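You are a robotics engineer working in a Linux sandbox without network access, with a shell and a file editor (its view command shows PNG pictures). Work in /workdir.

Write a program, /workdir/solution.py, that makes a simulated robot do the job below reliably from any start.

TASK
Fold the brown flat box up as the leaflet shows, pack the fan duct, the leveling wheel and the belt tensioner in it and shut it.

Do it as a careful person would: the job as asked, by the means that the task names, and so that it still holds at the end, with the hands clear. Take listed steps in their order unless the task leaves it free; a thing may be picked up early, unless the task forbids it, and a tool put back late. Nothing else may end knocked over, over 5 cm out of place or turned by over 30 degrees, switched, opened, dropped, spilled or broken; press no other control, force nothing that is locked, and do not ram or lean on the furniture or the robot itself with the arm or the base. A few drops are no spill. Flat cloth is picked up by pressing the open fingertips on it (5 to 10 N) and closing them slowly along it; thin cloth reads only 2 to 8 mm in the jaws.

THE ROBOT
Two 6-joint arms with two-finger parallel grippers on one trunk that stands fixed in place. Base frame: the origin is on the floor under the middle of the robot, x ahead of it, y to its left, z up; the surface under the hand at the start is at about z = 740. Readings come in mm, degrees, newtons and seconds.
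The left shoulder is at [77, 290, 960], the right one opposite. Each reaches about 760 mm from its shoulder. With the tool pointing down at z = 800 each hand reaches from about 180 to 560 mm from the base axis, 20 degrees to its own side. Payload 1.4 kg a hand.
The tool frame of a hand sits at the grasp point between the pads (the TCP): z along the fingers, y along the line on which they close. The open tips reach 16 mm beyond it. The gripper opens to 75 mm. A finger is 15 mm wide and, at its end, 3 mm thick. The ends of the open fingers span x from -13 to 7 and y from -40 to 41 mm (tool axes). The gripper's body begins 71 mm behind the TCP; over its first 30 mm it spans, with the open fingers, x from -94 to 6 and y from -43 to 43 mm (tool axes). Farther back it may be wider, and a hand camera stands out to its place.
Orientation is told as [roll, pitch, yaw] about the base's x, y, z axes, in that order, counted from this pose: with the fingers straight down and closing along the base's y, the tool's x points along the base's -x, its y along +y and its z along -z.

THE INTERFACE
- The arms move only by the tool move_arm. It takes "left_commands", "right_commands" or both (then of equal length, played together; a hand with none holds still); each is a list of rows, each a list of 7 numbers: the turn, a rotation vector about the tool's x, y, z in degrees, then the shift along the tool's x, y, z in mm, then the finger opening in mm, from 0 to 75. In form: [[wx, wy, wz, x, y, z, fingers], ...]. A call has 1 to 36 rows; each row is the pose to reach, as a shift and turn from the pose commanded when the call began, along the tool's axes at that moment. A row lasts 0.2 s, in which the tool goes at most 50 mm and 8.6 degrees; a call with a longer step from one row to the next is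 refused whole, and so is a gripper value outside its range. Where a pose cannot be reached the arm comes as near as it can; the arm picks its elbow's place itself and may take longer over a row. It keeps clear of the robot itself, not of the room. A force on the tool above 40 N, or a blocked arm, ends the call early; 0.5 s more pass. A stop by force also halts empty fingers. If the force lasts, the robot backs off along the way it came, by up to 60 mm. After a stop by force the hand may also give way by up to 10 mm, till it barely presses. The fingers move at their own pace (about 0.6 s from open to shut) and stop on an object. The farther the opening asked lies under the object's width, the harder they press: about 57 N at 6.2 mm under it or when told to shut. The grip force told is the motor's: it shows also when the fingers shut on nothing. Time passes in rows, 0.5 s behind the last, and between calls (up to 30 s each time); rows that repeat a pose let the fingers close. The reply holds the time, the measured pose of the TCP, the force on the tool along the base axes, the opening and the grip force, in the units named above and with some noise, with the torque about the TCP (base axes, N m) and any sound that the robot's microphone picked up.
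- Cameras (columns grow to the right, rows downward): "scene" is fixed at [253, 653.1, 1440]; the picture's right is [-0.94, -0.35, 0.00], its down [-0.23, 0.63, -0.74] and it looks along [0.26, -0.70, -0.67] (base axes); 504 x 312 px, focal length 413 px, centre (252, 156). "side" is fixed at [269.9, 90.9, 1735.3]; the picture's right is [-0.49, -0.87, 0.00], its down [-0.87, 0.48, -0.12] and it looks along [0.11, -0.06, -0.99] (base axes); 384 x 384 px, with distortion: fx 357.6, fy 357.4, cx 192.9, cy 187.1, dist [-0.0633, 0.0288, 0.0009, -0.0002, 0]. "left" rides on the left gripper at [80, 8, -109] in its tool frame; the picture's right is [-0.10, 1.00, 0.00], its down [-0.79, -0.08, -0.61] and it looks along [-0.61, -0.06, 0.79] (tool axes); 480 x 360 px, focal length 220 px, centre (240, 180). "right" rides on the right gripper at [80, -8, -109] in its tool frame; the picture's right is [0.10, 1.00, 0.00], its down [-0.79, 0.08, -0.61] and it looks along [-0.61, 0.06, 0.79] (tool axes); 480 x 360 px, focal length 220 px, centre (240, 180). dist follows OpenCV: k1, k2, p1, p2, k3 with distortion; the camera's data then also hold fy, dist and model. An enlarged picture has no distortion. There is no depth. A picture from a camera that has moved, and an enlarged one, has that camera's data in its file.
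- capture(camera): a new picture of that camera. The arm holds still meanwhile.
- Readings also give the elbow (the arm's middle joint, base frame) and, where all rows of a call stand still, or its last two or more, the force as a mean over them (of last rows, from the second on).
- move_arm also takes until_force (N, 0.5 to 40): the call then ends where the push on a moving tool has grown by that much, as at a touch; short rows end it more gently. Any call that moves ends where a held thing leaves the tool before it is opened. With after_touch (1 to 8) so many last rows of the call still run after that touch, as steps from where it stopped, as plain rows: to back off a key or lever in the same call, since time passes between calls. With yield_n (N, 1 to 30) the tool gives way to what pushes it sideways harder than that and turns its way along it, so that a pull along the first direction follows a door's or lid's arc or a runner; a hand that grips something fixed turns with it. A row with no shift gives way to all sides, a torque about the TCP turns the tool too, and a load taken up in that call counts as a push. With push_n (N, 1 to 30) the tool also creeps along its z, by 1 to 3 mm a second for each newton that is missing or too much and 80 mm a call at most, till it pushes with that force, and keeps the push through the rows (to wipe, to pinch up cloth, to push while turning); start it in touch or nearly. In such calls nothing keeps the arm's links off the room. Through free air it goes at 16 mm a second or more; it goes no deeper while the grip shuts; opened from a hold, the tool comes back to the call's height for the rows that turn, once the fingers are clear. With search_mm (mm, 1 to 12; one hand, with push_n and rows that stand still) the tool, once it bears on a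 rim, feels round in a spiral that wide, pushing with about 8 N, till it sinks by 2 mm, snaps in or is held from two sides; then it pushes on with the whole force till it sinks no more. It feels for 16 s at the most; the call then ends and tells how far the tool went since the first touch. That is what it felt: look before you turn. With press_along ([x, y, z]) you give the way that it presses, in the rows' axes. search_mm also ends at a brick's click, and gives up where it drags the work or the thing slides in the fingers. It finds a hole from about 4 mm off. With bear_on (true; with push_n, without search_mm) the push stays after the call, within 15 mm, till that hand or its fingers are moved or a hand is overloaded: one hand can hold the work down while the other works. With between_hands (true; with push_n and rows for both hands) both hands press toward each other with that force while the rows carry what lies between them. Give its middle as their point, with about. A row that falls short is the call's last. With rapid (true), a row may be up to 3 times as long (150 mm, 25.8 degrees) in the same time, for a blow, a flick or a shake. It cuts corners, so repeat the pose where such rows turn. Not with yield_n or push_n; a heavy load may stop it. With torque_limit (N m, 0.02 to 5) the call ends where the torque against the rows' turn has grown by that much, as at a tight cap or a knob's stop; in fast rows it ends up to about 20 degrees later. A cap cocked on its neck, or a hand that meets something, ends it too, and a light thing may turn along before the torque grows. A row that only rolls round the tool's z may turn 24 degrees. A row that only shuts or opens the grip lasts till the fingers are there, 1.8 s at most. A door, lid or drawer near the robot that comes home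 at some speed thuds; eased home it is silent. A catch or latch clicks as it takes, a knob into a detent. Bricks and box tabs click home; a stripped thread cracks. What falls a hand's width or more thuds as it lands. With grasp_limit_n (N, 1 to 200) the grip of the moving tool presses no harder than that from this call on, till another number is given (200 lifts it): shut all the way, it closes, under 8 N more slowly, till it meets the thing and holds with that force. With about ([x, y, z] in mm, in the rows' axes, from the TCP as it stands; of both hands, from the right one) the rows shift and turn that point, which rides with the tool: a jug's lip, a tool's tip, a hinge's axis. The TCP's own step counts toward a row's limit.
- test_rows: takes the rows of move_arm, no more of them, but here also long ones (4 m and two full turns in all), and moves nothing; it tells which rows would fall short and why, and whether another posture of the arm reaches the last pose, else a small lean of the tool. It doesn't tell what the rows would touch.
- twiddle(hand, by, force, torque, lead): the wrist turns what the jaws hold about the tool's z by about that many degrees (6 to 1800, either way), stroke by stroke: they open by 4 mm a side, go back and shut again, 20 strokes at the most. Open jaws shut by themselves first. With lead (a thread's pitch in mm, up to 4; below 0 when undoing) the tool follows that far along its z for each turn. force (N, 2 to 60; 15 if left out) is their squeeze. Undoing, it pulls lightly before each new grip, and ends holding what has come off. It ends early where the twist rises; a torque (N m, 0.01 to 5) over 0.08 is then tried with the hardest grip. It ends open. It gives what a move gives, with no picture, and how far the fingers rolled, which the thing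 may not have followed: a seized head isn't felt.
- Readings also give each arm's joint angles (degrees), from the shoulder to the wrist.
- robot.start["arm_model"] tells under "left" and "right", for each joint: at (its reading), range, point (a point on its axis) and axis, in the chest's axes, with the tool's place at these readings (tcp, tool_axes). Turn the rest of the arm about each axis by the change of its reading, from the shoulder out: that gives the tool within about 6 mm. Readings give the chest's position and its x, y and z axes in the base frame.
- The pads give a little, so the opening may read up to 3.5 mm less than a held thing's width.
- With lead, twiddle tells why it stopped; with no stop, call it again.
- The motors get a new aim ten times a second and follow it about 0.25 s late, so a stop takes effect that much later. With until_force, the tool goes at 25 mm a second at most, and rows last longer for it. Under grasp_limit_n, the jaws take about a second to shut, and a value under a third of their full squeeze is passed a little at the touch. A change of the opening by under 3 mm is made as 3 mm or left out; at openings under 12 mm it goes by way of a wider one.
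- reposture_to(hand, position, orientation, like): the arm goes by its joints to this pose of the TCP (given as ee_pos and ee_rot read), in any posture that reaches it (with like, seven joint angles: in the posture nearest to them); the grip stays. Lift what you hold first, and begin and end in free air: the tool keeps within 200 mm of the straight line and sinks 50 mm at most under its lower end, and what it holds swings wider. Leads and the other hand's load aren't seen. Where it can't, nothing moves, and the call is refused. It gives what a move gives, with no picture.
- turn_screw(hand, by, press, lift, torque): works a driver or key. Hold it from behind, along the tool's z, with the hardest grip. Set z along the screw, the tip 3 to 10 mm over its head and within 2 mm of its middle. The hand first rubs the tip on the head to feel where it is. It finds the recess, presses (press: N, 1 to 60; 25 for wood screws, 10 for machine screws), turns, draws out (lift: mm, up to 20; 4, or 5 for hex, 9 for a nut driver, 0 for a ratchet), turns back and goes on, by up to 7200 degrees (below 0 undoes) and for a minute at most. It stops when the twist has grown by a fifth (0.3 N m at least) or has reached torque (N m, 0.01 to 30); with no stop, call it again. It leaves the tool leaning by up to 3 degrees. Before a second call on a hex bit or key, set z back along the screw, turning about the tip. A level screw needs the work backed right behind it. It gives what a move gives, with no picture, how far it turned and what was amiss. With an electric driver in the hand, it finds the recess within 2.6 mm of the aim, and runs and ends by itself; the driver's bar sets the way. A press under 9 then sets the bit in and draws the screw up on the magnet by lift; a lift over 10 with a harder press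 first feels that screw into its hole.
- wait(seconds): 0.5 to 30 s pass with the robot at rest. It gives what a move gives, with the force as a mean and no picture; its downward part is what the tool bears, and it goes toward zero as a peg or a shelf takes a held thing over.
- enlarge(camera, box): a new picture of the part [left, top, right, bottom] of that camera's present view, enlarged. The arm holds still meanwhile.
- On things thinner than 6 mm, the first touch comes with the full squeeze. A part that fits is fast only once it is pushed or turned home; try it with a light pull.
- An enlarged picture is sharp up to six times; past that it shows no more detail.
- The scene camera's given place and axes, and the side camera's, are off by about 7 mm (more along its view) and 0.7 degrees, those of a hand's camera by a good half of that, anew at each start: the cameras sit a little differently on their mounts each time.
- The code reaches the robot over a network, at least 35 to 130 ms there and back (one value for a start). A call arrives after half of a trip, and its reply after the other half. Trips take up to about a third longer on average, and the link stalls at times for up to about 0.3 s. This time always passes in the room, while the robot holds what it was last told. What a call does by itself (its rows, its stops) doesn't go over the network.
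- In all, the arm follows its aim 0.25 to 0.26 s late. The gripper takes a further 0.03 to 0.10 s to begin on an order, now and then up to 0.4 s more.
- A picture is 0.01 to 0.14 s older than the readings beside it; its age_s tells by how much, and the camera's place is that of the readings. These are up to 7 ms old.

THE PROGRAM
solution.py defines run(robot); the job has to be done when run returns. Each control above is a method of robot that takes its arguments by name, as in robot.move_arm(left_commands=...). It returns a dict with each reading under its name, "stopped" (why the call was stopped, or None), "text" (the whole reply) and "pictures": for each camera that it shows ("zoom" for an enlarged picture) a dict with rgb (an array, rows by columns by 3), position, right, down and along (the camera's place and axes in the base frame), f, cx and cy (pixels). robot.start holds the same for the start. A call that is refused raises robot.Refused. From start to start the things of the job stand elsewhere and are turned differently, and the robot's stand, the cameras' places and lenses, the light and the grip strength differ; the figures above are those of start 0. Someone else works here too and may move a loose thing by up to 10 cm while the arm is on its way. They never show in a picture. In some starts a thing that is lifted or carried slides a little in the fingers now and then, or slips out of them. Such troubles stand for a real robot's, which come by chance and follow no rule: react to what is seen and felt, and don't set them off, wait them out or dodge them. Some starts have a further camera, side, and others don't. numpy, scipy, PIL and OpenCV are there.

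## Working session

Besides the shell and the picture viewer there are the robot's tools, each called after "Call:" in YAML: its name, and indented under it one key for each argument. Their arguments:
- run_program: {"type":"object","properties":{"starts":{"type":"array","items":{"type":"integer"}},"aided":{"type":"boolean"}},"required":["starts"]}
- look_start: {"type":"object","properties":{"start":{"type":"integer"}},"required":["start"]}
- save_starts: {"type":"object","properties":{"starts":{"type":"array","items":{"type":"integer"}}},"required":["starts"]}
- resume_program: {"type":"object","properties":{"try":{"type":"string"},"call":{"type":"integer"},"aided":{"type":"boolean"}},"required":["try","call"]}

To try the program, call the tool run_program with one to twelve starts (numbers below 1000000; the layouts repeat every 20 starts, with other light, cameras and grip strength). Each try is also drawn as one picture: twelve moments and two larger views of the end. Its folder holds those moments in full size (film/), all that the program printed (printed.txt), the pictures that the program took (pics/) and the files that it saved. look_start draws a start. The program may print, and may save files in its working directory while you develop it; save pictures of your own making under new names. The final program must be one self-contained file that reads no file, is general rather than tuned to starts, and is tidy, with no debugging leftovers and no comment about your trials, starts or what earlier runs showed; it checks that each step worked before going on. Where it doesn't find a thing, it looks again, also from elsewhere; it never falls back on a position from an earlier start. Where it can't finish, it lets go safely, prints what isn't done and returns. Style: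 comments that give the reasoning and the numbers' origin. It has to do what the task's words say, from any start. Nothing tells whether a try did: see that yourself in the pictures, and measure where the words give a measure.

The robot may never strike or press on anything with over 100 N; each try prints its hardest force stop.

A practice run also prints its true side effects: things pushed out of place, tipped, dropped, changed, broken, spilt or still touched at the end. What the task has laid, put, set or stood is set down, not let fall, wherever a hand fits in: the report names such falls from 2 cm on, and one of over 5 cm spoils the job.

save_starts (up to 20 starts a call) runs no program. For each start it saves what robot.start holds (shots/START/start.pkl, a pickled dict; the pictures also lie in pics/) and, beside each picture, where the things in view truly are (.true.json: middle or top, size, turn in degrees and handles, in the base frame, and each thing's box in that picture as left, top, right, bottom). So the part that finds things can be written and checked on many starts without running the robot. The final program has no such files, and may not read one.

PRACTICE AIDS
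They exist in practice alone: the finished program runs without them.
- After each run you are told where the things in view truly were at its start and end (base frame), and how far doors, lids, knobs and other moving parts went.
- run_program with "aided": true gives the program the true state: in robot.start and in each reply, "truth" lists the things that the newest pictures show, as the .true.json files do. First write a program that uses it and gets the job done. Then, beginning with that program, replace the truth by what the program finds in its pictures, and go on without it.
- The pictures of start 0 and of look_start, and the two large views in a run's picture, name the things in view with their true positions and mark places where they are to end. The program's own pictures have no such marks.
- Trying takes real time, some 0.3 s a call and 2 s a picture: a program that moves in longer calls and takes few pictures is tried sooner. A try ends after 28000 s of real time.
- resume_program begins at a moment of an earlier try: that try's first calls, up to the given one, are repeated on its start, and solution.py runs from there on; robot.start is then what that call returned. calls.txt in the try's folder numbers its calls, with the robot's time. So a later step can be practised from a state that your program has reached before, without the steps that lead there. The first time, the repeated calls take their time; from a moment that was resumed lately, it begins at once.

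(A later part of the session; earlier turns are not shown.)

```bash
cd /workdir; cat src/e_parts.py src/f_worker.py
```

```text
# ---------------------------------------------------------------- seeing the parts
# A part is told by its colour (red and blue are log colours over green), and placed by its shape: the corners,
# in mm, of the convex body round it, measured in close pictures. It is gripped at `grip`, which is in that frame,
# and is set down in the box at `berth`: clear of the walls by 10 mm and more, where the lid's wings and flap go.

Part = namedtuple('Part', 'colour shape grip berth')
PARTS = {
    'fan duct': Part((160, 200, 0.14),
                     block((-21.5, 3.3), (-23.3, 23.3), (0, 19)) + block((21.5,), (-13, 13), (0, 19)),
                     (-8, 0), (24, 35, 0)),
    'leveling wheel': Part((-25, 14, 0.2),
                           [(*(22.5 * np.array(cos_sin(a))), z) for a in range(0, 360, 15) for z in (0, 18)],
                           (0, 0), (22, -33, -30)),
    'belt tensioner': Part((39, 62, 0.33),
                           block((-12, 12), (-27, 27), (0, 18)),
                           (0, 0), (-21, 0, 0)),
}
COMPASS = np.array([cos_sin(a) for a in range(0, 360, 15)])


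def within_work(points):
    """Whether points lie on the part of the table that the arms work on."""
    return (points[..., 0] > 180) & (points[..., 0] < 720) & (np.abs(points[..., 1]) < 420)


def part_mask(picture, name):
    low, high, least = PARTS[name].colour
    mask = (picture.hue > low) & (picture.hue < high) & (picture.saturation > least) & (picture.light > -2.2)
    return cv2.medianBlur(np.uint8(mask), 3)


def part_in(eyes, picture, name):
    """The pose of a part's underside, and whether all of it is in view; None if the picture does not show it."""
    part, camera = PARTS[name], eyes.camera(picture, eyes.state)
    mask = part_mask(picture, name)
    count, labels = cv2.connectedComponents(cv2.dilate(mask, np.ones((7, 7))))
    blobs = []
    for k in range(1, count):
        pixels = np.argwhere((labels == k) & (mask > 0))[:, ::-1]
        middle = picture.ground(camera, pixels.mean(0, keepdims=True), 15)[0]
        area = len(pixels) * (picture.project(camera, middle)[1] / picture.f) ** 2
        if within_work(middle) and 200 < area < 4000:       # mm2; the parts show 700 to 2300
            blobs.append((area, pixels, middle))
    if not blobs:
        return None
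    _, pixels, middle = max(blobs, key=lambda blob: blob[0])
    # The shape is fitted to how far the blob reaches each way, but for the ways in which it may be cut off.
    reach = pixels @ COMPASS.T
    beyond = pixels[reach.argmax(0)] + 3 * COMPASS
    hidden = np.isfinite(cast(camera[:3, 3], picture.rays(camera, beyond), eyes.hands_in(picture, eyes.state))).any(1)
    free = picture.holds(beyond, 1) & ~hidden

    def placed(v):
        return pose([*v[:2], TABLE + 3.5], rot(Z, v[2]))        # the tray's floor is 4 mm high, the card 3 mm

    def misfit(v):
        shown = picture.project(camera, apply(placed(v), part.shape))[0] @ COMPASS.T
        return np.r_[(shown.max(0) - reach.max(0))[free], (v[:2] - middle[:2]) / 20]
    fits = [least_squares(misfit, [*middle[:2], yaw], loss='soft_l1') for yaw in range(0, 360, 60)]
    return placed(min(fits, key=lambda fit: fit.cost).x), free.mean() > 0.85


def tray_in(eyes, picture, near):
    """Points (x, y) all over the dark tray round this place, as far as the picture shows it."""
    camera = eyes.camera(picture, eyes.state)
    rows, columns = np.mgrid[2:picture.light.shape[0]:4, 2:picture.light.shape[1]:4]
    pixels = np.c_[columns.ravel(), rows.ravel()]
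    points = picture.ground(camera, pixels, 5)[:, :2]
    off = np.linalg.norm(points - near, axis=1)
    dark = (picture.light[rows, columns] < -0.48) & (picture.brown[rows, columns] < BROWN / 2)
    dark = dark.ravel() & (off < 200)
    dark &= np.isinf(cast(camera[:3, 3], picture.rays(camera, pixels), eyes.hands_in(picture, eyes.state))).all(1)
    dark = cv2.morphologyEx(np.uint8(dark).reshape(rows.shape), cv2.MORPH_OPEN, np.ones((3, 3)))
    labels = cv2.connectedComponents(dark)[1].ravel()
    return points[np.isin(labels, labels[(off < 70) & (labels > 0)])]


# ---------------------------------------------------------------- working on the box

PARKS = {'left': pose([290, 420, 975], DOWN), 'right': pose([330, -170, 950], DOWN)}
NO_FORCE = (0, 0, 0)

# The room on the table (box frame) that the card and the fingers round it need while the box is flat, while its
# front lies flat, while that is folded over, and after that. The tray must stay outside it.
FLAT_ROOM = both_halves([(-162, 82), (-120, 127), (-20, 150), (40, 150), (215, 115), (270, 62)])
FRONT_ROOM = both_halves([(-174, 25), (-162, 82), (275, 115)])
WALL_ROOM = both_halves([(-112, 85), (275, 115)])
BOX_ROOM = both_halves([(-85, 95), (110, 95)])


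class Worker:
    """Puts fingers where they are meant to be on the box, moves the box about, looks, and tries again."""

    def __init__(self, robot):
        self.hands = Hands(robot)
        self.eyes = Eyes(robot, self.hands)
        self.go, self.wait, self.angles = self.hands.go, self.hands.wait, self.eyes.angles
        self.cases = [{}]       # the angles that the step under way may leave behind
        self.held = None        # the left tool's pose on the box while it holds it by a wall
        self.tray = self.first_tray = np.zeros((0, 2))
        self.places = {}        # where each part was last seen

    # ---- hands

    def at(self, hand, T, gap, force=NO_FORCE, box=None):
        """The row that truly brings the tool to the pose T of the box frame, where it pushes with this force."""
        box = self.eyes.box() if box is None else box
        return self.hands.arm[hand].pushing(self.eyes.reading_for(hand, box @ T), box[:3, :3] @ force), gap

    def aim(self, hand, tip, R, force=NO_FORCE, gap=0.0, finger=0):
        """Like at, for a fingertip: that on the tool's +y side (finger=1), the other (-1) or their middle (0)."""
        return self.at(hand, tip_at(tip - R[:, 1] * finger * gap / 2, R), gap, force)

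    def tip(self, hand, finger=0):
        return apply(inv(self.eyes.box()) @ self.eyes.tool(hand), [0, finger * self.hands.gap(hand) / 2, TIP])

    def steer(self, hand, legs, gain, trim=NO_FORCE, **options):
        """Play legs of aims (tip, R, force, gap, finger); each makes up for a share of the last one's miss."""
        for leg in legs:
            self.go({hand: [self.aim(hand, np.add(tip, trim), *more) for tip, *more in leg]}, **options)
            trim = trim + gain * (leg[-1][0] - self.tip(hand, *leg[-1][4:]))
            trim *= 25 / max(np.linalg.norm(trim), 25)
        return trim

    def holder(self, hand, spot, toward, lean, yaw):
        """Rows for a hand that holds the card down with its shut fingers: by height, press and sideways push."""
        def row(z, press=0.0, push=NO_FORCE):
            return self.aim(hand, [*spot, z], leaning(toward, lean, yaw), push - press * Z)
        return row

    @staticmethod
    def landing(row, press, z=CARD):
        """The way down to the height z, by row(z, press). The last of it is slow: 50 mm/s strikes with 40 N.

        The press grows only in touch, for in the air it would throw the soft arm off.
        """
        return [row(z + up) for up in (20, 15, 11, 7, 3.5, 0)] + [
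            row(z, n) for n in (1.5, 3, 4.5, 6, 9, 13, 18) if n < press] + [row(z, press)]

    def travel(self, **goals):
        """Take hands to rows through the air, with their tips 45 mm over the parts and over any card near by."""
        rim = apply(self.eyes.box(), rim_at(self.angles()))

        def level(spot):
            off = np.maximum(np.linalg.norm(rim[:, :2] - spot, axis=1) - 110, 0)       # a hand is 110 mm in radius
            return max((rim[:, 2] - off).max(), TABLE + 30) + 45 + TIP
        self.go({h: self.hands.way_to(h, goal, level) for h, goal in goals.items()}, mm=45, deg=8)
        for hand in goals:
            self.hands.anchor(hand)

    def park(self, hand):
        if any(apart(self.hands.command[hand][0], PARKS[hand]) > 10):
            self.travel(**{hand: (PARKS[hand], 75)})

    def let_go(self):
        """Open the fingers a little and draw them back along themselves."""
        self.held = None
        for hand in HANDS:
            T, gap = self.hands.read(hand), min(self.hands.gap(hand) + 20, 75)
            with suppress(Snag):
                self.go({hand: [(T, gap), (T, gap), (backed(T, 55), gap)]}, grasp_limit_n=200)

    # ---- eyes

    def look(self, hands=HANDS, slack=1.0):
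        if not self.eyes.look(hands, self.cases, slack):
            raise Snag('the box is not where it was')
        self.cases = [{}]

    def approach(self, **aims):
        """Bring hands to the rows that their functions give, and look from there till they are truly there."""
        before = self.eyes.box()
        for _ in range(3):
            goals = {h: aim() for h, aim in aims.items()}
            self.travel(**goals)
            self.look(list(aims))
            if any(apart(before, self.eyes.box()) > [30, 12]):
                raise Snag('the box has moved')
            if all(all(apart(goals[h][0], aim()[0]) < [9, 5]) for h, aim in aims.items()):
                break

    def find_box(self, stray=(168, 60)):
        """Look for the box from above where it last was, and then from elsewhere."""
        self.park('right')
        x, y = np.clip(self.eyes.box()[:2, 3], [320, 130], [420, 330])
        for dx, dy in ((-40, 0), (-40, 140), (50, -30), (-70, 60)):
            self.travel(left=(pose([x + dx, y + dy, 980], DOWN), 75))
            if self.eyes.look(HANDS, self.cases, 10, stray):
                self.cases = [{}]
                return
        raise Trouble('the box is nowhere to be seen')

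    def find_part(self, name):
        """Look for a part in the last pictures, and then from several places along the table."""
        for spot in (None, (330, -170), (400, -60), (300, 20), (380, -300)):
            if spot:
                self.park('left')
                self.travel(right=(pose([*spot, 950], DOWN), 75))
                self.eyes.snap('right')
            for picture in self.eyes.pictures[::-1]:
                found = part_in(self.eyes, picture, name)
                if found:
                    self.places[name] = found[0]
                    return
        raise Trouble(f'the {name} is nowhere to be seen')

    def survey(self):
        """Calibrate the cameras by the fingertips, and find the blank, the parts and their tray."""
        for hand in HANDS:
            for x, y in ((290, 250), (270, 330), (350, 400), (0, 0)):
                if self.eyes.calibrate(hand) or not x:
                    break
                self.travel(**{hand: (pose([x, SIDE[hand] * y, 950], DOWN), 75)})
        self.eyes.expect(Eyes.BOX, [360, 130, 0], 1)        # the middle of the search, which spans the arms' reach
        self.find_box(stray=(252, 180))
        for name in PARTS:
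            self.find_part(name)
        near = np.mean([T[:2, 3] for T in self.places.values()], axis=0)
        self.tray = self.first_tray = np.vstack([near, *(tray_in(self.eyes, p, near) for p in self.eyes.pictures)])

    # ---- moving the box

    def crowded(self, box, room, margin):
        planes = ConvexHull(room).equations
        tray = (self.tray - box[:2, 3]) @ box[:2, :2]
        return ((tray @ planes[:, :2].T + planes[:, 2]).max(1) < margin).any()

    def cleared(self, place, room):
        """This place (x, y, yaw) for the box, moved to the left till the tray is 9 mm outside the room."""
        place = np.array(place, float)
        while self.crowded(on_table(*place), room, 9):
            place[1] += 3
        return place

    def way(self, places, room):
        """The box's places from where it is through these, in quarters, each clear of the tray."""
        way = [self.eyes.state[Eyes.BOX]]
        for place in places:
            way += [self.cleared(step, room) for step in np.linspace(way[-1], place, 5)[1:]]
        return way

    def slide(self, places, room):
        """Slide the box through these places with the left hand, which grips it."""
        way = self.way(places, room)
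        try:
            self.go({'left': [self.at('left', self.held, 0, box=on_table(*step)) for step in way[1:]]}, mm=25, deg=6, rest=1)
        finally:
            box = self.eyes.tool('left') @ inv(self.held)
            self.eyes.expect(Eyes.BOX, [*box[:2, 3], way[-1][2] + yaw_of(inv(on_table(*way[-1])) @ box)], [10, 10, 4])

    def drag(self, place, room, press=13):
        """Move the flat blank with a hand pressing on each side; one hand alone slips when it tries to turn it."""
        # On a turned blank the spot that is nearer to the stand shifts away from it.
        spots = {h: np.array([np.clip(s * self.eyes.state[2], 0, 40), s * (96 if self.angles()[h + ' side'] < 45 else 45), 0])
                 for h, s in SIDE.items()}

        def row(h, z, press=0.0, ahead=np.zeros(3), box=None, lead=0.0):
            """The card rubs on the table with about 0.45 of the press."""
            tip = apply(self.eyes.box() if box is None else box, spots[h] + z * Z) + lead * ahead
            return self.at(h, tip_at(tip, leaning(SIDE[h] * Y, 25)), 0, press * (0.45 * ahead - Z), np.eye(4))

        def pulling(h, before, box, lead=8.0):
            """A fingertip that drags trails its reading by 8 mm."""
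            ahead = apply(box, spots[h]) - apply(before, spots[h])
            return row(h, CARD, press, ahead / max(np.linalg.norm(ahead), 3), box, lead)

        def lagging(h):
            ahead = apply(boxes[-1], spots[h]) - apply(boxes[-2], spots[h])
            miss = apply(boxes[-1], spots[h]) - apply(self.eyes.tool(h), TIP * Z)
            return np.clip(8 + miss @ ahead / max(np.linalg.norm(ahead), 3), 0, 25)
        self.approach(**{h: partial(row, h, 70) for h in HANDS})
        self.go({h: self.landing(partial(row, h), press) for h in HANDS})
        way = self.way([place], room)
        boxes = [on_table(*step) for step in way]
        self.go({h: [pulling(h, *pair) for pair in zip(boxes, boxes[1:])] for h in HANDS}, mm=15, rest=1)
        self.go({h: [pulling(h, *boxes[-2:], 8 + lagging(h))] for h in HANDS}, mm=8, rest=1)      # for a rougher table
        self.eyes.expect(Eyes.BOX, way[-1], [10, 10, 5])
        self.go({h: [row(h, CARD, press), row(h, 8), row(h, 70)] for h in HANDS})
        self.look()

    def take(self, grip):
        """Grip a wall of the box with the left hand."""
        self.approach(left=lambda: self.at('left', backed(grip, 55), 40))
        self.go({'left': [self.at('left', grip, 40), self.at('left', grip, 0)]}, mm=25, rest=2)
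        self.held = grip

    def release(self, slack=3.0):
        grip, self.held = self.held, None
        self.go({'left': [(self.hands.command['left'][0], 30)] * 2 + [self.at('left', backed(grip, 65), 30)]}, mm=25)
        self.look(['left'], slack)

    def carry(self, place, room):
        """Move the box by a side wall, and keep hold of it.

        The wrist turns far enough for the left wall up to a yaw of about 100 degrees, and for the right one
        from 60 on. A box that turns its lid to the robot goes round by a wide way, so the lid clears the stand.
        """
        yaw = self.eyes.state[2]
        if self.held is None and max(yaw, place[2]) < 100:
            wall = panel_frame('left side', self.angles())
            self.take(tip_at(apply(wall, [24, 0, 0]), leaning(Y, 90 - self.angles()['left side'])))
        elif self.held is None:
            self.take(tip_at([-20, -81.5, 20], leaning(Y, 0, 180)))
        round_about = [np.array(via) for via in ((450, 230, 150), (450, 250, 200))
                       if min(yaw, place[2]) + 10 < via[2] < max(yaw, place[2]) - 10]
        self.slide(round_about[::1 if place[2] > yaw else -1] + [place], room)

    def clear_away(self):
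        """Park the right hand, and see from there where the tray is now."""
        self.park('right')
        if self.eyes.state[2] < 150:        # turned farther, the raised lid casts a shadow that passes for tray
            self.tray = np.vstack([self.first_tray, tray_in(self.eyes, self.eyes.snap('right')[0], self.first_tray[0])])

    def move_box(self, place, room):
        """See to it that the box lies free at about this place, where both hands reach what comes next."""
        for _ in range(4):
            box = self.eyes.box()
            there = all(apart(box, on_table(*self.cleared(place, room))) < [22, 9]) and box[0, 3] > place[0] - 12
            if there and self.held is None and not self.crowded(box, room, 0):
                return
            self.clear_away()
            if min(self.angles()[h + ' side'] for h in HANDS) < 55:
                self.drag(self.cleared(place, room), room)
            else:
                self.carry(self.cleared(place, room), room)
                self.release()
        raise Snag('the box does not get to its place')

    def achieve(self, what, done, step, *where):
        """Do a step, with the box where it needs it, till the pictures show that it has worked."""
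        lost = False
        for _ in range(5):
            try:
                if lost:
                    self.let_go()
                    self.find_box()
                    lost = False
                if not done():
                    if where:
                        self.move_box(*where)
                    step()
                if done():
                    return
                print(f'{what}: not yet')
            except Snag as snag:
                print(f'{what}: {snag}')
                lost = True
        raise Trouble(f'could not {what}')
```

```bash
cd /workdir; sed -n 1,270p src/g_job.py
```

```text
# ---------------------------------------------------------------- the job
# Creases spring back: a fold keeps a third of its angle if that is small, and 0.6 of it if it is large and held
# for some seconds. So each is bent far beyond its mark. A crease yields at about 1.7 N mm for each mm of its
# length; that gives the moments below.

HOLD = 24.0     # N with which one hand keeps the blank from sliding while the other pushes on an edge
LOCKED = {'front wall': 89, 'wall top': 85, 'inner wall': 94,
          'left side': 89, 'right side': 89, 'left front ear': 90, 'right front ear': 90}


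class Job(Worker):
    """The steps of the leaflet. Coordinates are in the box frame."""
    seatings = 0
    foothold = -59.5        # the fingers guide the flap in if they stand on the front wall between x = -64 and -55.5

    def outcomes(self, name, angles, *also):
        """Note the angles that a crease may be left at, and the creases that may change a little with it."""
        self.cases = [{name: a, **{other: self.angles()[other] for other in also}} for a in angles]

    # ---- sides

    def start_side(self, other):
        """Give a side crease a first bend, so that a finger gets under its edge.

        No finger gets under flat card. So this side is held down, and the other hand presses on the opposite
        edge and lifts it by friction: the whole blank hinges up on the held side's crease.
        """
        hand = OTHER[other]
        s, name = SIDE[hand], other + ' side'
        holder = self.holder(other, [0, -s * 96], -s * Y, 25, 0)
        radius = 206 if self.angles()[hand + ' side'] < 45 else 164     # to that side's edge or, if it stands, its foot

        def finger(y, z, force=NO_FORCE):
            return self.aim(hand, [0, s * y, z], leaning(s * Y, 12), np.multiply(force, [1, s, 1]), 50, s)

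        def arc(a, press=12):
            (c, n), lift = cos_sin(a), 1 + min(0.12 * a, 2)
            return finger(-86 + radius * c, 1 + radius * n, [0, -press * c - lift * n, -press * n + lift * c])
        self.approach(**{other: lambda: holder(70), hand: lambda: finger(140, 70)})
        self.outcomes(name, (19, 0), hand + ' side', other + ' lid wing')
        self.go({other: self.landing(holder, HOLD), hand: self.landing(lambda z, n=0: finger(138, z, -n * Z), 4, -1)})
        self.go({other: [holder(CARD, HOLD), holder(CARD, HOLD, 4 * s * Y)],
                 hand: [finger(radius - 82, -1, [0, -4, -4]), finger(radius - 86, -1, [0, -12, -4])]}, mm=12)
        self.go({hand: [arc(a) for a in np.linspace(0, 54, 10)]}, mm=12)
        self.wait(3)
        self.go({hand: [arc(a) for a in (40, 30, 20)] + [arc(12, 3), finger(140, 55)]}, mm=25)
        self.go({other: [holder(8), holder(70)], hand: [finger(140, 70)]})
        self.look(slack=12)

    def side_up(self, hand):
        """Slip the shut fingers under a side, and push it up and far over while the bottom is held."""
        s, other, name = SIDE[hand], OTHER[hand], hand + ' side'
        holder = self.holder(other, [0, -s * 15], -s * Y, 25, 0)

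        def finger(y, z):
            return self.aim(hand, [0, s * y, z], leaning(s * Y, 33))

        def arc(a):
            R = leaning(s * Y, np.interp(a, [45, 80, 105, 140], [33, 14, 12, 30]))
            moment = np.clip((a - first) / 14, 0, 1) * np.interp(a, [35, 60, 75, 90], [150, 210, 210, 175])
            return bearing(name, {name: a}, name, 43.5, np.interp(a, [100, 135], [27, 31]), R, moment)
        self.approach(**{other: lambda: holder(70), hand: lambda: finger(140, 70)})
        first = self.angles()[name]
        self.outcomes(name, (80, 55, 25, 5), hand + ' front ear', hand + ' back ear')
        self.go({other: self.landing(holder, HOLD) + [holder(CARD, HOLD, 3 * s * Y)],
                 hand: [finger(138, z) for z in (30, 30, 26, 22, 18, 14, 10, SCOOP)] + [finger(y, SCOOP) for y in (132, 123, 114)]})
        trim = self.steer(hand, [[arc(a) for a in (min(first + 8, 35), 40, 55, 65, 75)]], 0.8 * Z, mm=10)
        self.steer(hand, [[arc(a) for a in leg] for leg in ((90, 105, 118), (133, 148), (156,))],
                   0.4 * Y + 0.8 * Z, trim, mm=10)
        self.wait(3.5)
        self.go({hand: [finger(70, 30), finger(90, 40), finger(115, 45), finger(115, 70)],
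                 other: [holder(CARD, HOLD)]}, mm=25)
        self.go({other: [holder(8), holder(70)]})
        self.look(slack=5)
        if self.angles()[name] < 25:        # the finger did not get under it
            self.start_side(hand)

    # ---- ears

    def ear_in(self, which, end):
        """Sweep an ear round with the side of the shut fingers: the left hand at the back, the right at the front."""
        name, hand = f'{which} {end} ear', 'left' if end == 'back' else 'right'
        if end == 'back':
            holder = self.holder('right', [-48, 15], -X, 32, -90)
        else:
            holder = self.holder('left', [25, 25], X, 25, -90)
        fingers = np.array([[x, y * (2.3 + 0.17 * d), -d] for d in np.linspace(0, 26, 5)
                            for x in (7, -5 - 1.1 * d) for y in (1, -1)])       # the corners of their last 26 mm

        def arc(a, off=0.0):
            angles = {**self.angles(), name: a}
            inward = panel_frame(name, angles)[:3, 2]
            # The fingers lean off the ear and bear on it low down, lest they tip the soft side over with it.
            # At the left front ear they lean less at first, for the stand is near.
            lean = np.interp(a, [0, 70], [6 if name == 'left front ear' else 14, 14])
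            toward = (X * (10 if end == 'back' else -22) - lean * inward) * [1, 1, 0]
            R = leaning(toward, np.linalg.norm(toward), 0 if end == 'back' else SIDE[which] * np.clip(a, 0, 75))
            point, force = bending(name, angles, name, 34, CARD / 2 + off, 0 if off else 55 * np.clip(a / 30, 0, 1))
            corners = fingers @ R.T
            foremost = np.average(corners, axis=0, weights=np.exp(corners @ inward / 2))
            return point - [*foremost[:2], 10], R, force

        def above(a, off):
            tip, R, _ = arc(a, off)
            return self.aim(hand, [*tip[:2], 75], R)
        first = np.clip(self.angles()[name] - 10, 0, 40)
        # A front ear is to rest at about 72 degrees: then it presses on the front wall, clear of the inner wall.
        peak = (148 if end == 'back' else 134) + 10 * (first > 30)
        self.approach(**{OTHER[hand]: lambda: holder(70), hand: lambda: above(first, 23)})
        self.outcomes(name, (0.55 * peak, 45, 5), which + ' side')
        self.go({OTHER[hand]: self.landing(holder, 14), hand: [above(first, 23), self.aim(hand, *arc(first, 13))]})
        legs = np.linspace(first, 60, 4), (80, 95, peak - 28), (peak - 14, peak)
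        self.steer(hand, [[arc(a) for a in leg] for leg in legs], 0.6, mm=14)
        self.wait(3)
        away = [self.aim(hand, *arc(peak - 12, 10)), above(peak - 12, 10)]
        if end == 'back':       # from there the hand's own fingers would hide the ear
            away.append(self.aim(hand, [135, SIDE[which] * 45, 90], leaning(X, 10)))
        self.go({hand: away, OTHER[hand]: [holder(CARD, 14), holder(8), holder(70)]}, mm=25)
        self.look(slack=3)

    # ---- front

    def front_edge(self):
        return apply(panel_frame('inner wall', self.angles()), [42, 0, -CARD / 2])

    def start_front(self):
        """Press on the inner wall's edge and lift it by friction, so that a finger gets under it afterwards."""
        holder = self.holder('left', [25, 25], X, 25, -90)

        def edge(x, z, push=0.0, lift=0.0):
            return np.array([x, 0, z]), leaning(-X, 12, -90), [push, 0, lift], 50, -1

        def finger(*values):
            return self.aim('right', *edge(*values))
        self.approach(left=lambda: holder(70), right=lambda: finger(-170, 70))
        self.cases = [{'front wall': a / 8, 'wall top': a, 'inner wall': a / 4} for a in (20, 0, 45)]
        self.go({'left': self.landing(holder, HOLD), 'right': self.landing(lambda z, n=0: finger(-169, z, 0, -n), 4, -1)})
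        self.go({'left': [holder(CARD, HOLD), holder(CARD, HOLD, -5 * X)],
                 'right': [finger(-158, -1, 4, -4), finger(-154, -1, 11, -4)]}, mm=12)
        # The edge's own way round the double crease, with a force that turns from pressing on it to lifting it.
        legs = ((-155, 7, 11, 2), (-152, 17, 11, 2), (-147, 28, 10, 2)), ((-140, 38, 9, 0), (-134, 44, 9, -1))
        trim = self.steer('right', [[edge(*v) for v in leg] for leg in legs], 0.6, mm=6)
        for _ in range(5):      # the crease gives way all at once, so the rest goes by small steps
            if self.tip('right', -1)[0] < -130:
                trim = self.steer('right', [[edge(-126, 45, 8, -2)]], 0.4, trim, mm=6)
        self.wait(2.5)
        self.go({'right': [finger(-145, 52), finger(-170, 58), finger(-170, 70)],
                 'left': [holder(CARD, HOLD), holder(8), holder(70)]}, mm=25)
        self.look(slack=5)

    def front_up(self):
        """Pinch the inner wall by its faces, and pull the front wall up by it."""
        holder = self.holder('left', [0, 25], X, 25, -90)

        def outer(x, z, push=0.0):
            return self.aim('right', [x, 0, z], leaning(-X, 33, -90), [push, 0, push / 2], 40, -1)

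        def pinching(a, slope, moment=0.0, gap=0.0, r=20):
            """The front wall at the angle a, and the fingers along the inner wall, which has this slope."""
            angles = {'front wall': a, 'wall top': slope - a}
            force = bending('front wall', angles, 'wall top', 0, 0, moment)[1]
            tip = apply(panel_frame('inner wall', angles), [r, 0, 0])
            return self.aim('right', tip, leaning(-X, 90 - slope, -90), force, gap)
        if self.front_edge()[2] < 10.5:
            return self.start_front()
        self.approach(left=lambda: holder(70), right=lambda: outer(self.front_edge()[0] - 15, 70))
        x, _, z = self.front_edge()
        z, first = max(z - 15, SCOOP), self.angles()['front wall']
        self.cases = [{**{name: self.angles()[name] for name in LOCKED}, 'front wall': a, 'wall top': b, 'inner wall': 4}
                      for a, b in ((46, 24), (25, 30), (3, 40), (3, 20))]
        self.go({'left': self.landing(holder, HOLD) + [holder(CARD, HOLD, -3 * X)],
                 'right': [outer(x - 15, z + up) for up in (23, 23, 19, 15, 11, 7, 3, 0)]
                 + [outer(x - 15 + ahead, z) for ahead in (8, 16, 24)] + [outer(x + 14, z + 2, 2)]})
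        first = max(first, 8)       # the front wall gives elastically
        self.go({'right': [pinching(first, 57, 60, 14), pinching(first, 57, 60)]}, mm=6, rest=3)
        # The inner wall stays 8 degrees ahead of the front wall, so the double crease keeps its bend for later.
        arm, steepest = self.hands.arm['right'], 93
        while steepest > 75 and arm.solve(pinching(steepest - 8, steepest)[0], self.hands.joints('right'))[1] > 2:
            steepest -= 3
        arc = ((20, 78, 130), (40, 90, 220), (60, 93, 300), (steepest - 8, 93, 380))
        self.go({'right': [pinching(a, min(slope, steepest), moment) for a, slope, moment in arc if a > first]},
                mm=8, deg=4)
        self.wait(4)
        rest = 0.6 * (steepest - 8)
        self.go({'right': [pinching(rest + 15, steepest - 3), pinching(rest, rest + 28),
                           pinching(rest, rest + 28, gap=36), pinching(rest, rest + 28, gap=36, r=65)],
                 'left': [holder(CARD, HOLD)] * 3 + [holder(8)]}, mm=12)
        self.go({'left': [holder(70)], 'right': [outer(-150, 100)]})
        self.look(slack=5)

    def front_over(self):
        """Push the front wall upright, roll the inner wall over the ears, and pinch the two together."""
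        holder = self.holder('left', [25, 25], X, 25, -90)

        def finger(x, z, lean, gap=0.0, press=0.0, y=0.0):
            return self.aim('right', [x, y, z], leaning(-X, lean, -90), -press * Z, gap, 1)

        def rising(a):
            load = np.clip((a - first) / 14, 0, 1)
            angles = {'front wall': a, 'wall top': max(bent - 18, 0) + 8 * load, 'inner wall': 8 * load}
            R = leaning(-X, np.interp(a, [30, 70], [33, 20]), -90)
            return *bearing('front wall', angles, 'inner wall', 42, reach, R, 230 * load), 20 + 38 * load, 1

        def rolling(wall, a, gap, lean):
            """The inner finger rolls the inner wall by a degrees, while the outer one stays behind the front wall."""
            P = panel_frame('inner wall', {'front wall': wall, 'wall top': a / 2, 'inner wall': a / 2})
            force = np.maximum(P[:3, 2] * np.interp(a, [45, 100], [4.5, 8]), [0, -8, -8])
            return apply(P, [28, 0, -2.5]) - [1.5, 0, 1.5], leaning(-X, lean, -90), force, gap, 1
        self.approach(left=lambda: holder(70), right=lambda: finger(-150, 80, 33))
        first, bent = self.angles()['front wall'], self.angles()['wall top'] + self.angles()['inner wall']
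        # The more the double crease is bent, the nearer to it the push must be for the front wall to rise.
        reach = np.interp(bent, [30, 60], [26, 8])
        self.cases = [LOCKED] + [{**{name: self.angles()[name] for name in LOCKED}, 'front wall': a, 'wall top': b,
                                  'inner wall': b / 2} for a, b in ((60, 60), (52, 30))]
        hold = self.landing(holder, HOLD) + [holder(CARD, HOLD, -3 * X)]
        if bent > 75:       # it has sprung open again: the outer finger sets the front wall up
            self.go({'left': hold, 'right': [finger(-71, 95, 30, 40), finger(-71, 53, 30, 40)]}, mm=20)
            trim, legs = NO_FORCE, [[rolling(88, 80, 40, 30)]]
        else:
            self.go({'left': hold, 'right': [self.aim('right', *rising(first - 15))]})
            legs = np.linspace(first, 86, 5)[1:].reshape(2, 2)
            trim = self.steer('right', [[rising(a) for a in leg] for leg in legs], 0.8, mm=10)
            trim = np.clip(trim, -6, 6)     # any more is the finger's sliding on the card, not the arm's error
            legs = [[rolling(85, max(a, bent), 58, 20) for a in leg] for leg in ((36, 50), (65, 80))]
        trim = self.steer('right', legs, 0.7, trim, mm=8, deg=3, rest=1)
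        # The inner wall drags the ears along and may land on them; they slip back when the front wall is rocked.
        for wall in (84, 76, 72):
            legs = [rolling(wall, 186 - wall, 58, 15)], [rolling(88, 110, 45, 12), rolling(90, 120, 36, 8)]
            y = self.steer('right', legs, 0.8, trim, mm=8, deg=3, rest=1)[1]
            for row in (finger(-37, 23, 4, 31, 8, y), finger(-37, 13, 2, 31, 2, y)):
                self.go({'right': [row]}, mm=6, deg=3, rest=2)
            rolled = self.tip('right')[2] < 28
            if rolled:
                break
        # As the pinch eases, the fingers slide down the walls and wipe the tabs into their slots.
        for top in (14, 22, 22):
            if not rolled or self.hands.clicks >= 2:
                break
            self.go({'right': [finger(-56, top, 2, 16, 0, y)]}, mm=6, deg=3, rest=1, grasp_limit_n=200)
            self.go({'right': [finger(-64, top, 2, 0, 0, y)]}, rest=2)
            rolled = self.hands.gap('right') > 6        # both walls and the ears between them read 8 to 12
            for squeeze, z, press in ((25, top, 4), (12, top - 4, 8), (8, 5, 10), (8, 3, 12))[:4 * rolled]:
                self.go({'right': [finger(-64, z, 2, 0, press, y)]}, mm=6, rest=3, grasp_limit_n=squeeze)
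        z, gap = (8, 20) if rolled else (self.tip('right')[2] + 5, 60)
        self.go({'right': [finger(-53, z, 2, gap, 0, y)]}, rest=2, grasp_limit_n=200)
        self.go({'right': [finger(-48, z + 7, 2, gap + 10), finger(-48, 85 if rolled else 105, 2, gap + 10)],
                 'left': [holder(CARD, HOLD), holder(8), holder(70)]}, mm=20)
        self.look(slack=5)

    def seat_tabs(self):
        """Press on the wall's top over both tabs till they click home."""
        def fingers(z, press=0.0):
            return self.aim('left', [-63, 0, z], leaning(X, 0, 180), -press * Z, 75)
        self.park('right')
        self.approach(left=lambda: fingers(100))
        self.cases = [LOCKED, {'front wall': 60, 'wall top': 60, 'inner wall': 30}]
        self.go({'left': self.landing(fingers, 8, 46)}, rest=2)
        for press in (16, 26):
            self.go({'left': [fingers(46, press - 4), fingers(46, press)]}, rest=2)
        self.go({'left': [fingers(52), fingers(110)]})
        self.look(['left'], slack=3)

    def lock_front(self):
        if self.angles()['front wall'] < 30:
            self.front_up()
        if 30 <= self.angles()['front wall'] < 82:
            self.hands.clicks = self.seatings = 0
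            self.front_over()
```

```bash
cd /workdir; sed -n 270,520p src/g_job.py; cat src/h_run.py
```

```text
            self.front_over()
        if self.angles()['front wall'] >= 82:
            self.seat_tabs()
            self.seatings += 1

    def front_locked(self):
        """The wall stands, and both tabs have clicked; or, unheard, it has stayed up through three seatings."""
        return self.angles()['front wall'] >= 82 and self.seatings >= (1 if self.hands.clicks >= 2 else 3)

    # ---- back wall and lid

    def back_wall_up(self, place):
        """Tip the box up by its front wall, over the back crease: the lid stays on the table and bends up on it."""
        grip = tip_at([-63.2, 0, 22], leaning(Y, 15, -90))
        self.clear_away()
        self.take(grip)
        self.slide([self.cleared(place, BOX_ROOM)], BOX_ROOM)
        self.outcomes('back wall', (36, 15), 'lid')

        def tipped(a):
            hinge = pose([0, 0, -3 * min(a / 20, 1)]) @ inv(folded({'back wall': a})['back wall'])
            return self.at('left', hinge @ grip, 0)
        level = self.eyes.tool('left')
        try:
            self.go({'left': [tipped(a) for a in np.linspace(0, 84, 10)]}, mm=25, rest=1)
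            self.wait(4)
        finally:        # whatever happens, the box is set down before it is let go
            reached = apart(level, self.eyes.tool('left'))[1]
            self.go({'left': [tipped(a) for a in np.linspace(reached, 0, 9)[1:]]}, mm=25, rest=1)
        self.release(slack=8)

    def pinch(self, hand, name, tip, toward, flip):
        """Rows for a hand that holds a panel by its faces, with its tips at a point of the blank, from a side."""
        side = unit([*toward, 0])
        grip = tip_at([*tip, CARD / 2], frame(-side, flip * np.cross(Z, side)))

        def row(angles={}, back=0.0, gap=0.0):
            return self.at(hand, folded({**self.angles(), **angles})[name] @ backed(grip, back), gap)
        return row

    def twist(self, hand, pinch, peak, rest, seconds):
        """Bend a pinched panel to the peak angles, hold it, ease it back to about where it will rest, and let go."""
        def ramp(a, b, count):
            return [pinch({name: a[name] + s * (b[name] - a[name]) for name in b}) for s in np.linspace(0, 1, count)[1:]]
        self.go({hand: ramp(self.angles(), peak, 11)}, rest=1)
        self.wait(seconds)
        self.go({hand: ramp(peak, rest, 5) + [pinch(rest, gap=28)] * 2 + [pinch(rest, 60, 28)]}, mm=25)

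    def wing_in(self, which, place):
        """The left hand turns the box so that the right one can roll a wing over, from the lid's free end."""
        s, name = SIDE[which], which + ' lid wing'
        pinch = self.pinch('right', name, (198, s * 102), (0.966, s * 0.26), -s)
        if self.held is None:
            self.clear_away()
        self.carry(self.cleared(place, BOX_ROOM), BOX_ROOM)
        self.go({'left': [self.at('left', self.held, 0, -6 * Z)]}, rest=1)        # so the box lies flat
        self.approach(right=lambda: pinch(back=55, gap=45))
        self.outcomes(name, (90, 55, 10), 'back wall', 'lid', 'lid flap')
        self.go({'right': [pinch(gap=45), pinch()]}, mm=25, rest=2)
        self.twist('right', pinch, {name: 165, 'back wall': 41}, {name: 92, 'back wall': 39}, 5)
        self.look(['right'], slack=6)

    def flap_in(self):
        """Fold the flap to about 62 degrees. Short of square, it presses on the front wall and holds the lid shut."""
        holder = self.holder('right', [-15, 10], [-1, 0.3, 0], 28, -90)
        pinch = self.pinch('left', 'lid flap', (248, 0), (1, 0), 1)
        self.approach(left=lambda: pinch(back=55, gap=45))
        self.approach(right=lambda: holder(70))
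        self.outcomes('lid flap', (62, 30, 0), 'back wall', 'lid')
        self.go({'right': self.landing(holder, 16)})
        self.go({'left': [pinch(gap=45), pinch()]}, mm=25, rest=2)
        self.twist('left', pinch, {'back wall': 16, 'lid': 0, 'lid flap': 116},
                   {'back wall': 33, 'lid': 0, 'lid flap': 62}, 3)
        self.go({'right': [holder(8), holder(70)]})
        self.look(slack=4)

    # ---- packing

    def packed(self, name):
        """Whether a part lies on the bottom, out of the way of the wings and the flap."""
        low, high = np.percentile(apply(inv(self.eyes.box()) @ self.places[name], PARTS[name].shape), (0, 100), axis=0)
        return low[0] > -50 and high[0] < 68 and low[1] > -74 and high[1] < 74

    def grasp(self, name):
        """The fingertips' place, the yaw and the lean with which the right hand takes a part across its width.

        The hand leans alike at the berth, so the part stays level. 15 degrees keep it off the lid, and at 38 its
        camera nears the table. Between them it leans just enough to reach with the elbow bent by 40 degrees.
        """
        part, place, arm = PARTS[name], self.places[name], self.hands.arm['right']
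        tip = apply(place, [*part.grip, 5])
        heading = np.degrees(np.arctan2(*(tip - arm.shoulder)[1::-1]))
        yaw = heading if name == 'leveling wheel' else heading + (yaw_of(place) - heading + 90) % 180 - 90
        ends = pose(tip, rot(Z, yaw)), self.eyes.box() @ pose([*part.berth[:2], 35], rot(Z, part.berth[2]))
        for lean in range(15, 39):
            if all(arm.posture(self.eyes.reading_for('right', T @ tip_at(NO_FORCE, leaning(-X, lean))))[2] > 40 for T in ends):
                break
        return tip, yaw, lean

    def hover(self, name):
        """Bring the right hand before a part, till it shows whole and where it was last seen."""
        for _ in range(5):
            tip, yaw, lean = self.grasp(name)
            self.travel(right=self.at('right', backed(tip_at(tip, rot(Z, yaw) @ leaning(-X, lean)), 70), 75, box=np.eye(4)))
            last, found = self.places[name], part_in(self.eyes, self.eyes.snap('right')[0], name)
            if not found:
                self.find_part(name)
                continue
            self.places[name], whole = found
            turned = 0 if name == 'leveling wheel' else abs((yaw_of(inv(last) @ found[0]) + 90) % 180 - 90)
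            if whole and apart(last, found[0])[0] < 15 and turned < 10:
                return
        raise Snag(f'the {name} does not show clearly')

    def pack(self, name):
        """Take a part and set it down in its berth."""
        def source(up, gap, back=0.0):
            return self.at('right', backed(tip_at(tip + up * Z, rot(Z, yaw) @ leaning(-X, lean)), back), gap, box=np.eye(4))

        def target(up, gap, shift=NO_FORCE):
            spot = offset + shift + [*part.berth[:2], CARD + 5 + up]
            return self.aim('right', spot, rot(Z, part.berth[2]) @ leaning(-X, lean), gap=gap)
        part = PARTS[name]
        self.park('left')
        self.hover(name)
        if self.packed(name):
            return
        tip, yaw, lean = self.grasp(name)
        offset = rot(Z, yaw_of(self.places[name]) - yaw + part.berth[2]) @ [*part.grip, 0]
        # A part travels low, and rises over the 46 mm wall only 130 mm before its berth.
        way = apply(inv(self.eyes.box()), tip) * [1, 1, 0] - [*part.berth[:2], 0]
        far = np.linalg.norm(way) > 170
        self.go({'right': [source(0, 75, back) for back in (30, 20, 13, 8, 4, 0)]}, mm=20, rest=1)
        self.go({'right': [source(0, 0)]}, rest=3, grasp_limit_n=30)
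        self.go({'right': [source(28 if far else 56, 0)]}, mm=15)
        try:
            if self.hands.gap('right') > 12:
                self.go({'right': [target(56, 0, 130 * unit(way) if far else way), target(56, 0)]}, mm=25, rest=1)
            if self.hands.gap('right') < 12:
                raise Snag(f'the {name} is not in the fingers')
            self.look()
            self.go({'right': [target(up, 0) for up in (56, 18, 12, 8, 5, 2, 0)]}, mm=12, rest=1)
        except Snag:
            if self.hands.gap('right') > 12:        # set it down where it is
                T = self.hands.read('right')
                self.go({'right': [(pose([*T[:2, 3], TABLE + TIP + 6], T[:3, :3]), 0)]}, mm=10, until_force=8)
            raise
        gap = self.hands.gap('right') + 12
        self.go({'right': [target(0, gap)] * 2 + [target(30, gap), target(85, 75)]}, mm=20, grasp_limit_n=200)
        self.look(slack=6)
        self.find_part(name)

    # ---- shutting

    def lid_shut(self):
        angles = self.angles()
        return angles['back wall'] > 78 and angles['back wall'] + angles['lid'] > 172

    def shut(self):
        """The left hand brings the lid down, and the right fingers, standing on the front wall, guide its flap in."""
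        def heel(x, z, lean, press=0.0):
            """The right fingertips, by the corner on which they stand."""
            R = leaning(-X, lean, 180)
            return self.aim('right', [x, 0, z] + 5 * R[:, 0], R, -press * Z, 55)

        def corner(wall, lid, back=0.0, up=0.0, push=0.0):
            """The left fingers behind the lid's free end. They keep 50 mm aside, clear of the right hand's camera."""
            end = apply(panel_frame('lid', {'back wall': wall, 'lid': lid}), [123, -50, 0])
            return self.aim('left', end + [7 + back, 0, up - 22], leaning(X, 8, -90), -push * X)

        def face(wall, lid, push, lean=52, off=2):
            """The left fingertips on the lid's outer face, 100 mm from its crease."""
            P = panel_frame('lid', {'back wall': wall, 'lid': lid})
            R = leaning([*cos_sin(-30), 0], lean, np.interp(lean, [15, 42], [-90, -130]))
            return self.aim('left', apply(P, [100, -50, -off]), R, push * P[:3, 2])
        self.park('left')
        x = self.foothold - 4
        self.approach(right=lambda: heel(x, 85, 36))
        for attempt in range(3):
            self.go({'right': self.landing(lambda z, n=0: heel(x, z, 36, n), 16, 46)[2 * bool(attempt):]}, rest=1)
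            self.look(['right'], slack=2)
            miss = self.foothold - self.tip('right')[0]
            if abs(miss) < 2.2 or attempt == 2:
                break
            x += np.clip(0.8 * miss, -6, 6)
        wall, lid = self.angles()['back wall'], self.angles()['lid']
        if wall + lid < 100:
            self.approach(left=lambda: corner(wall, lid, 18, 60))
            way = [corner(wall + (75 - wall) * s, lid + max(12 - lid, 0) * s, push=2) for s in np.linspace(0.2, 1, 5)]
            way = [corner(wall, lid, 18), corner(wall, lid), *way, face(85, max(lid, 20), 2, 15), face(90, max(lid, 30), 2, 27)]
        else:       # it has been down before
            self.approach(left=lambda: face(wall, lid, 0, 42, 50))
            way = [face(wall, lid, 0, 42)]
        self.cases = [{'back wall': a, 'lid': b, 'lid flap': c}
                      for a, b, c in ((88, 94, 86), (82, 72, 65), (80, 52, 62), (62, 35, 62), (48, 15, 62))]
        self.go({'left': way + [face(90, max(lid, 45), 2, 42), face(90, 64, 2)]}, mm=16)
        # The flap's edge now lies on the right fingers. As they stand up, they push it over the inside of the box.
        self.go({'right': [heel(x, 46, lean, 16) for lean in (31, 24, 17, 8, 0)]}, deg=3, rest=1)
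        for push in (7, 11, 16, 20):
            self.go({'left': [face(90, 74, push - 3), face(90, 80, push)]}, mm=4, rest=2)
            # The left tip is 95 mm high while the edge sticks on the fingers, and 76 mm if it stands on the wall.
            height = self.tip('left')[2]
            if height < 69:
                break
            self.go({'right': [heel(x, 46, lean, 16) for lean in (6, -3, 0)]}, deg=3)
        if height < 69:
            self.go({'left': [face(90, 82, 4)]}, mm=6)
        else:
            self.foothold += 2 * (height < 85)
            self.go({'left': [face(90, 64, 0), face(85, 45, 0, 42, 25)]}, mm=8)
        self.go({'right': [heel(x, 46, 8, 8), heel(x, 47, 12), heel(x - 10, 53, 18), heel(x - 45, 85, 30)]}, mm=10)
        if height < 69:
            for lid, push in ((88, 7), (92, 12)):
                self.go({'left': [face(90, lid, push)]}, mm=3, rest=2)
            self.wait(3)
            self.go({'left': [face(90, 92, 6)] + [face(90, lid, 0) for lid in (86, 76, 60)]}, mm=5)
        self.go({'left': [(pose([0, 0, 70]) @ self.hands.command['left'][0], 0)]})
        # Only a view from the side tells how far down the lid has stayed.
        self.park('right')
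        self.travel(left=self.aim('left', [0, 110, 140], leaning(Y, 0, -90), gap=75))
        self.wait(3)
        self.look(slack=4)

    # ---- all of it

    def steps(self):
        """Each step as (what, check, action, and where the box must lie for it)."""
        def over(name, angle):
            return lambda: self.angles()[name] > angle
        # The box comes 100 mm nearer at most, for a far blank means a far table edge.
        flat = (max(328, self.eyes.state[0] - 100), 120, 0), FLAT_ROOM
        turned, last = ((368, 160, 84), FRONT_ROOM), ((370, 135, 108), BOX_ROOM)
        for h in HANDS:
            yield f'start the {h} side', over(h + ' side', 10), partial(self.start_side, h), *flat
        for h in HANDS[::-1]:
            yield f'fold the {h} side up', over(h + ' side', 68), partial(self.side_up, h), *flat
        for end, least in (('back', 68), ('front', 61)):
            for h in HANDS[::-1]:
                yield f'fold the {h} {end} ear in', over(f'{h} {end} ear', least), partial(self.ear_in, h, end), *turned
        yield 'start the front wall', lambda: self.front_edge()[2] > 10.5, self.start_front, *turned
        yield 'raise the front wall', over('front wall', 32), self.front_up, *turned
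        yield 'lock the front wall', self.front_locked, self.lock_front, (356, 152, 84), WALL_ROOM
        self.eyes.lock(LOCKED)
        yield 'fold the back wall up', over('back wall', 27), partial(self.back_wall_up, (355, 140, 90))
        for h, place in zip(HANDS, ((420, 260, 242), (455, 250, 266))):
            yield f'fold the {h} wing in', over(h + ' lid wing', 82), partial(self.wing_in, h, place)
        yield 'fold the flap in', over('lid flap', 46), self.flap_in, *last
        for name in PARTS:
            yield f'pack the {name}', partial(self.packed, name), partial(self.pack, name), *last
        yield 'shut the lid', self.lid_shut, self.shut, *last


def run(robot):
    job = Job(robot)
    try:
        job.survey()
        for step in job.steps():
            job.achieve(*step)
        print('The box is folded, packed and shut.')
    except (Trouble, Snag, robot.Refused) as trouble:
        print(f'Not done: {trouble}. The steps after it are left undone.')
        job.let_go()
    for hand in HANDS:
        with suppress(Snag, robot.Refused):
            job.park(hand)
```

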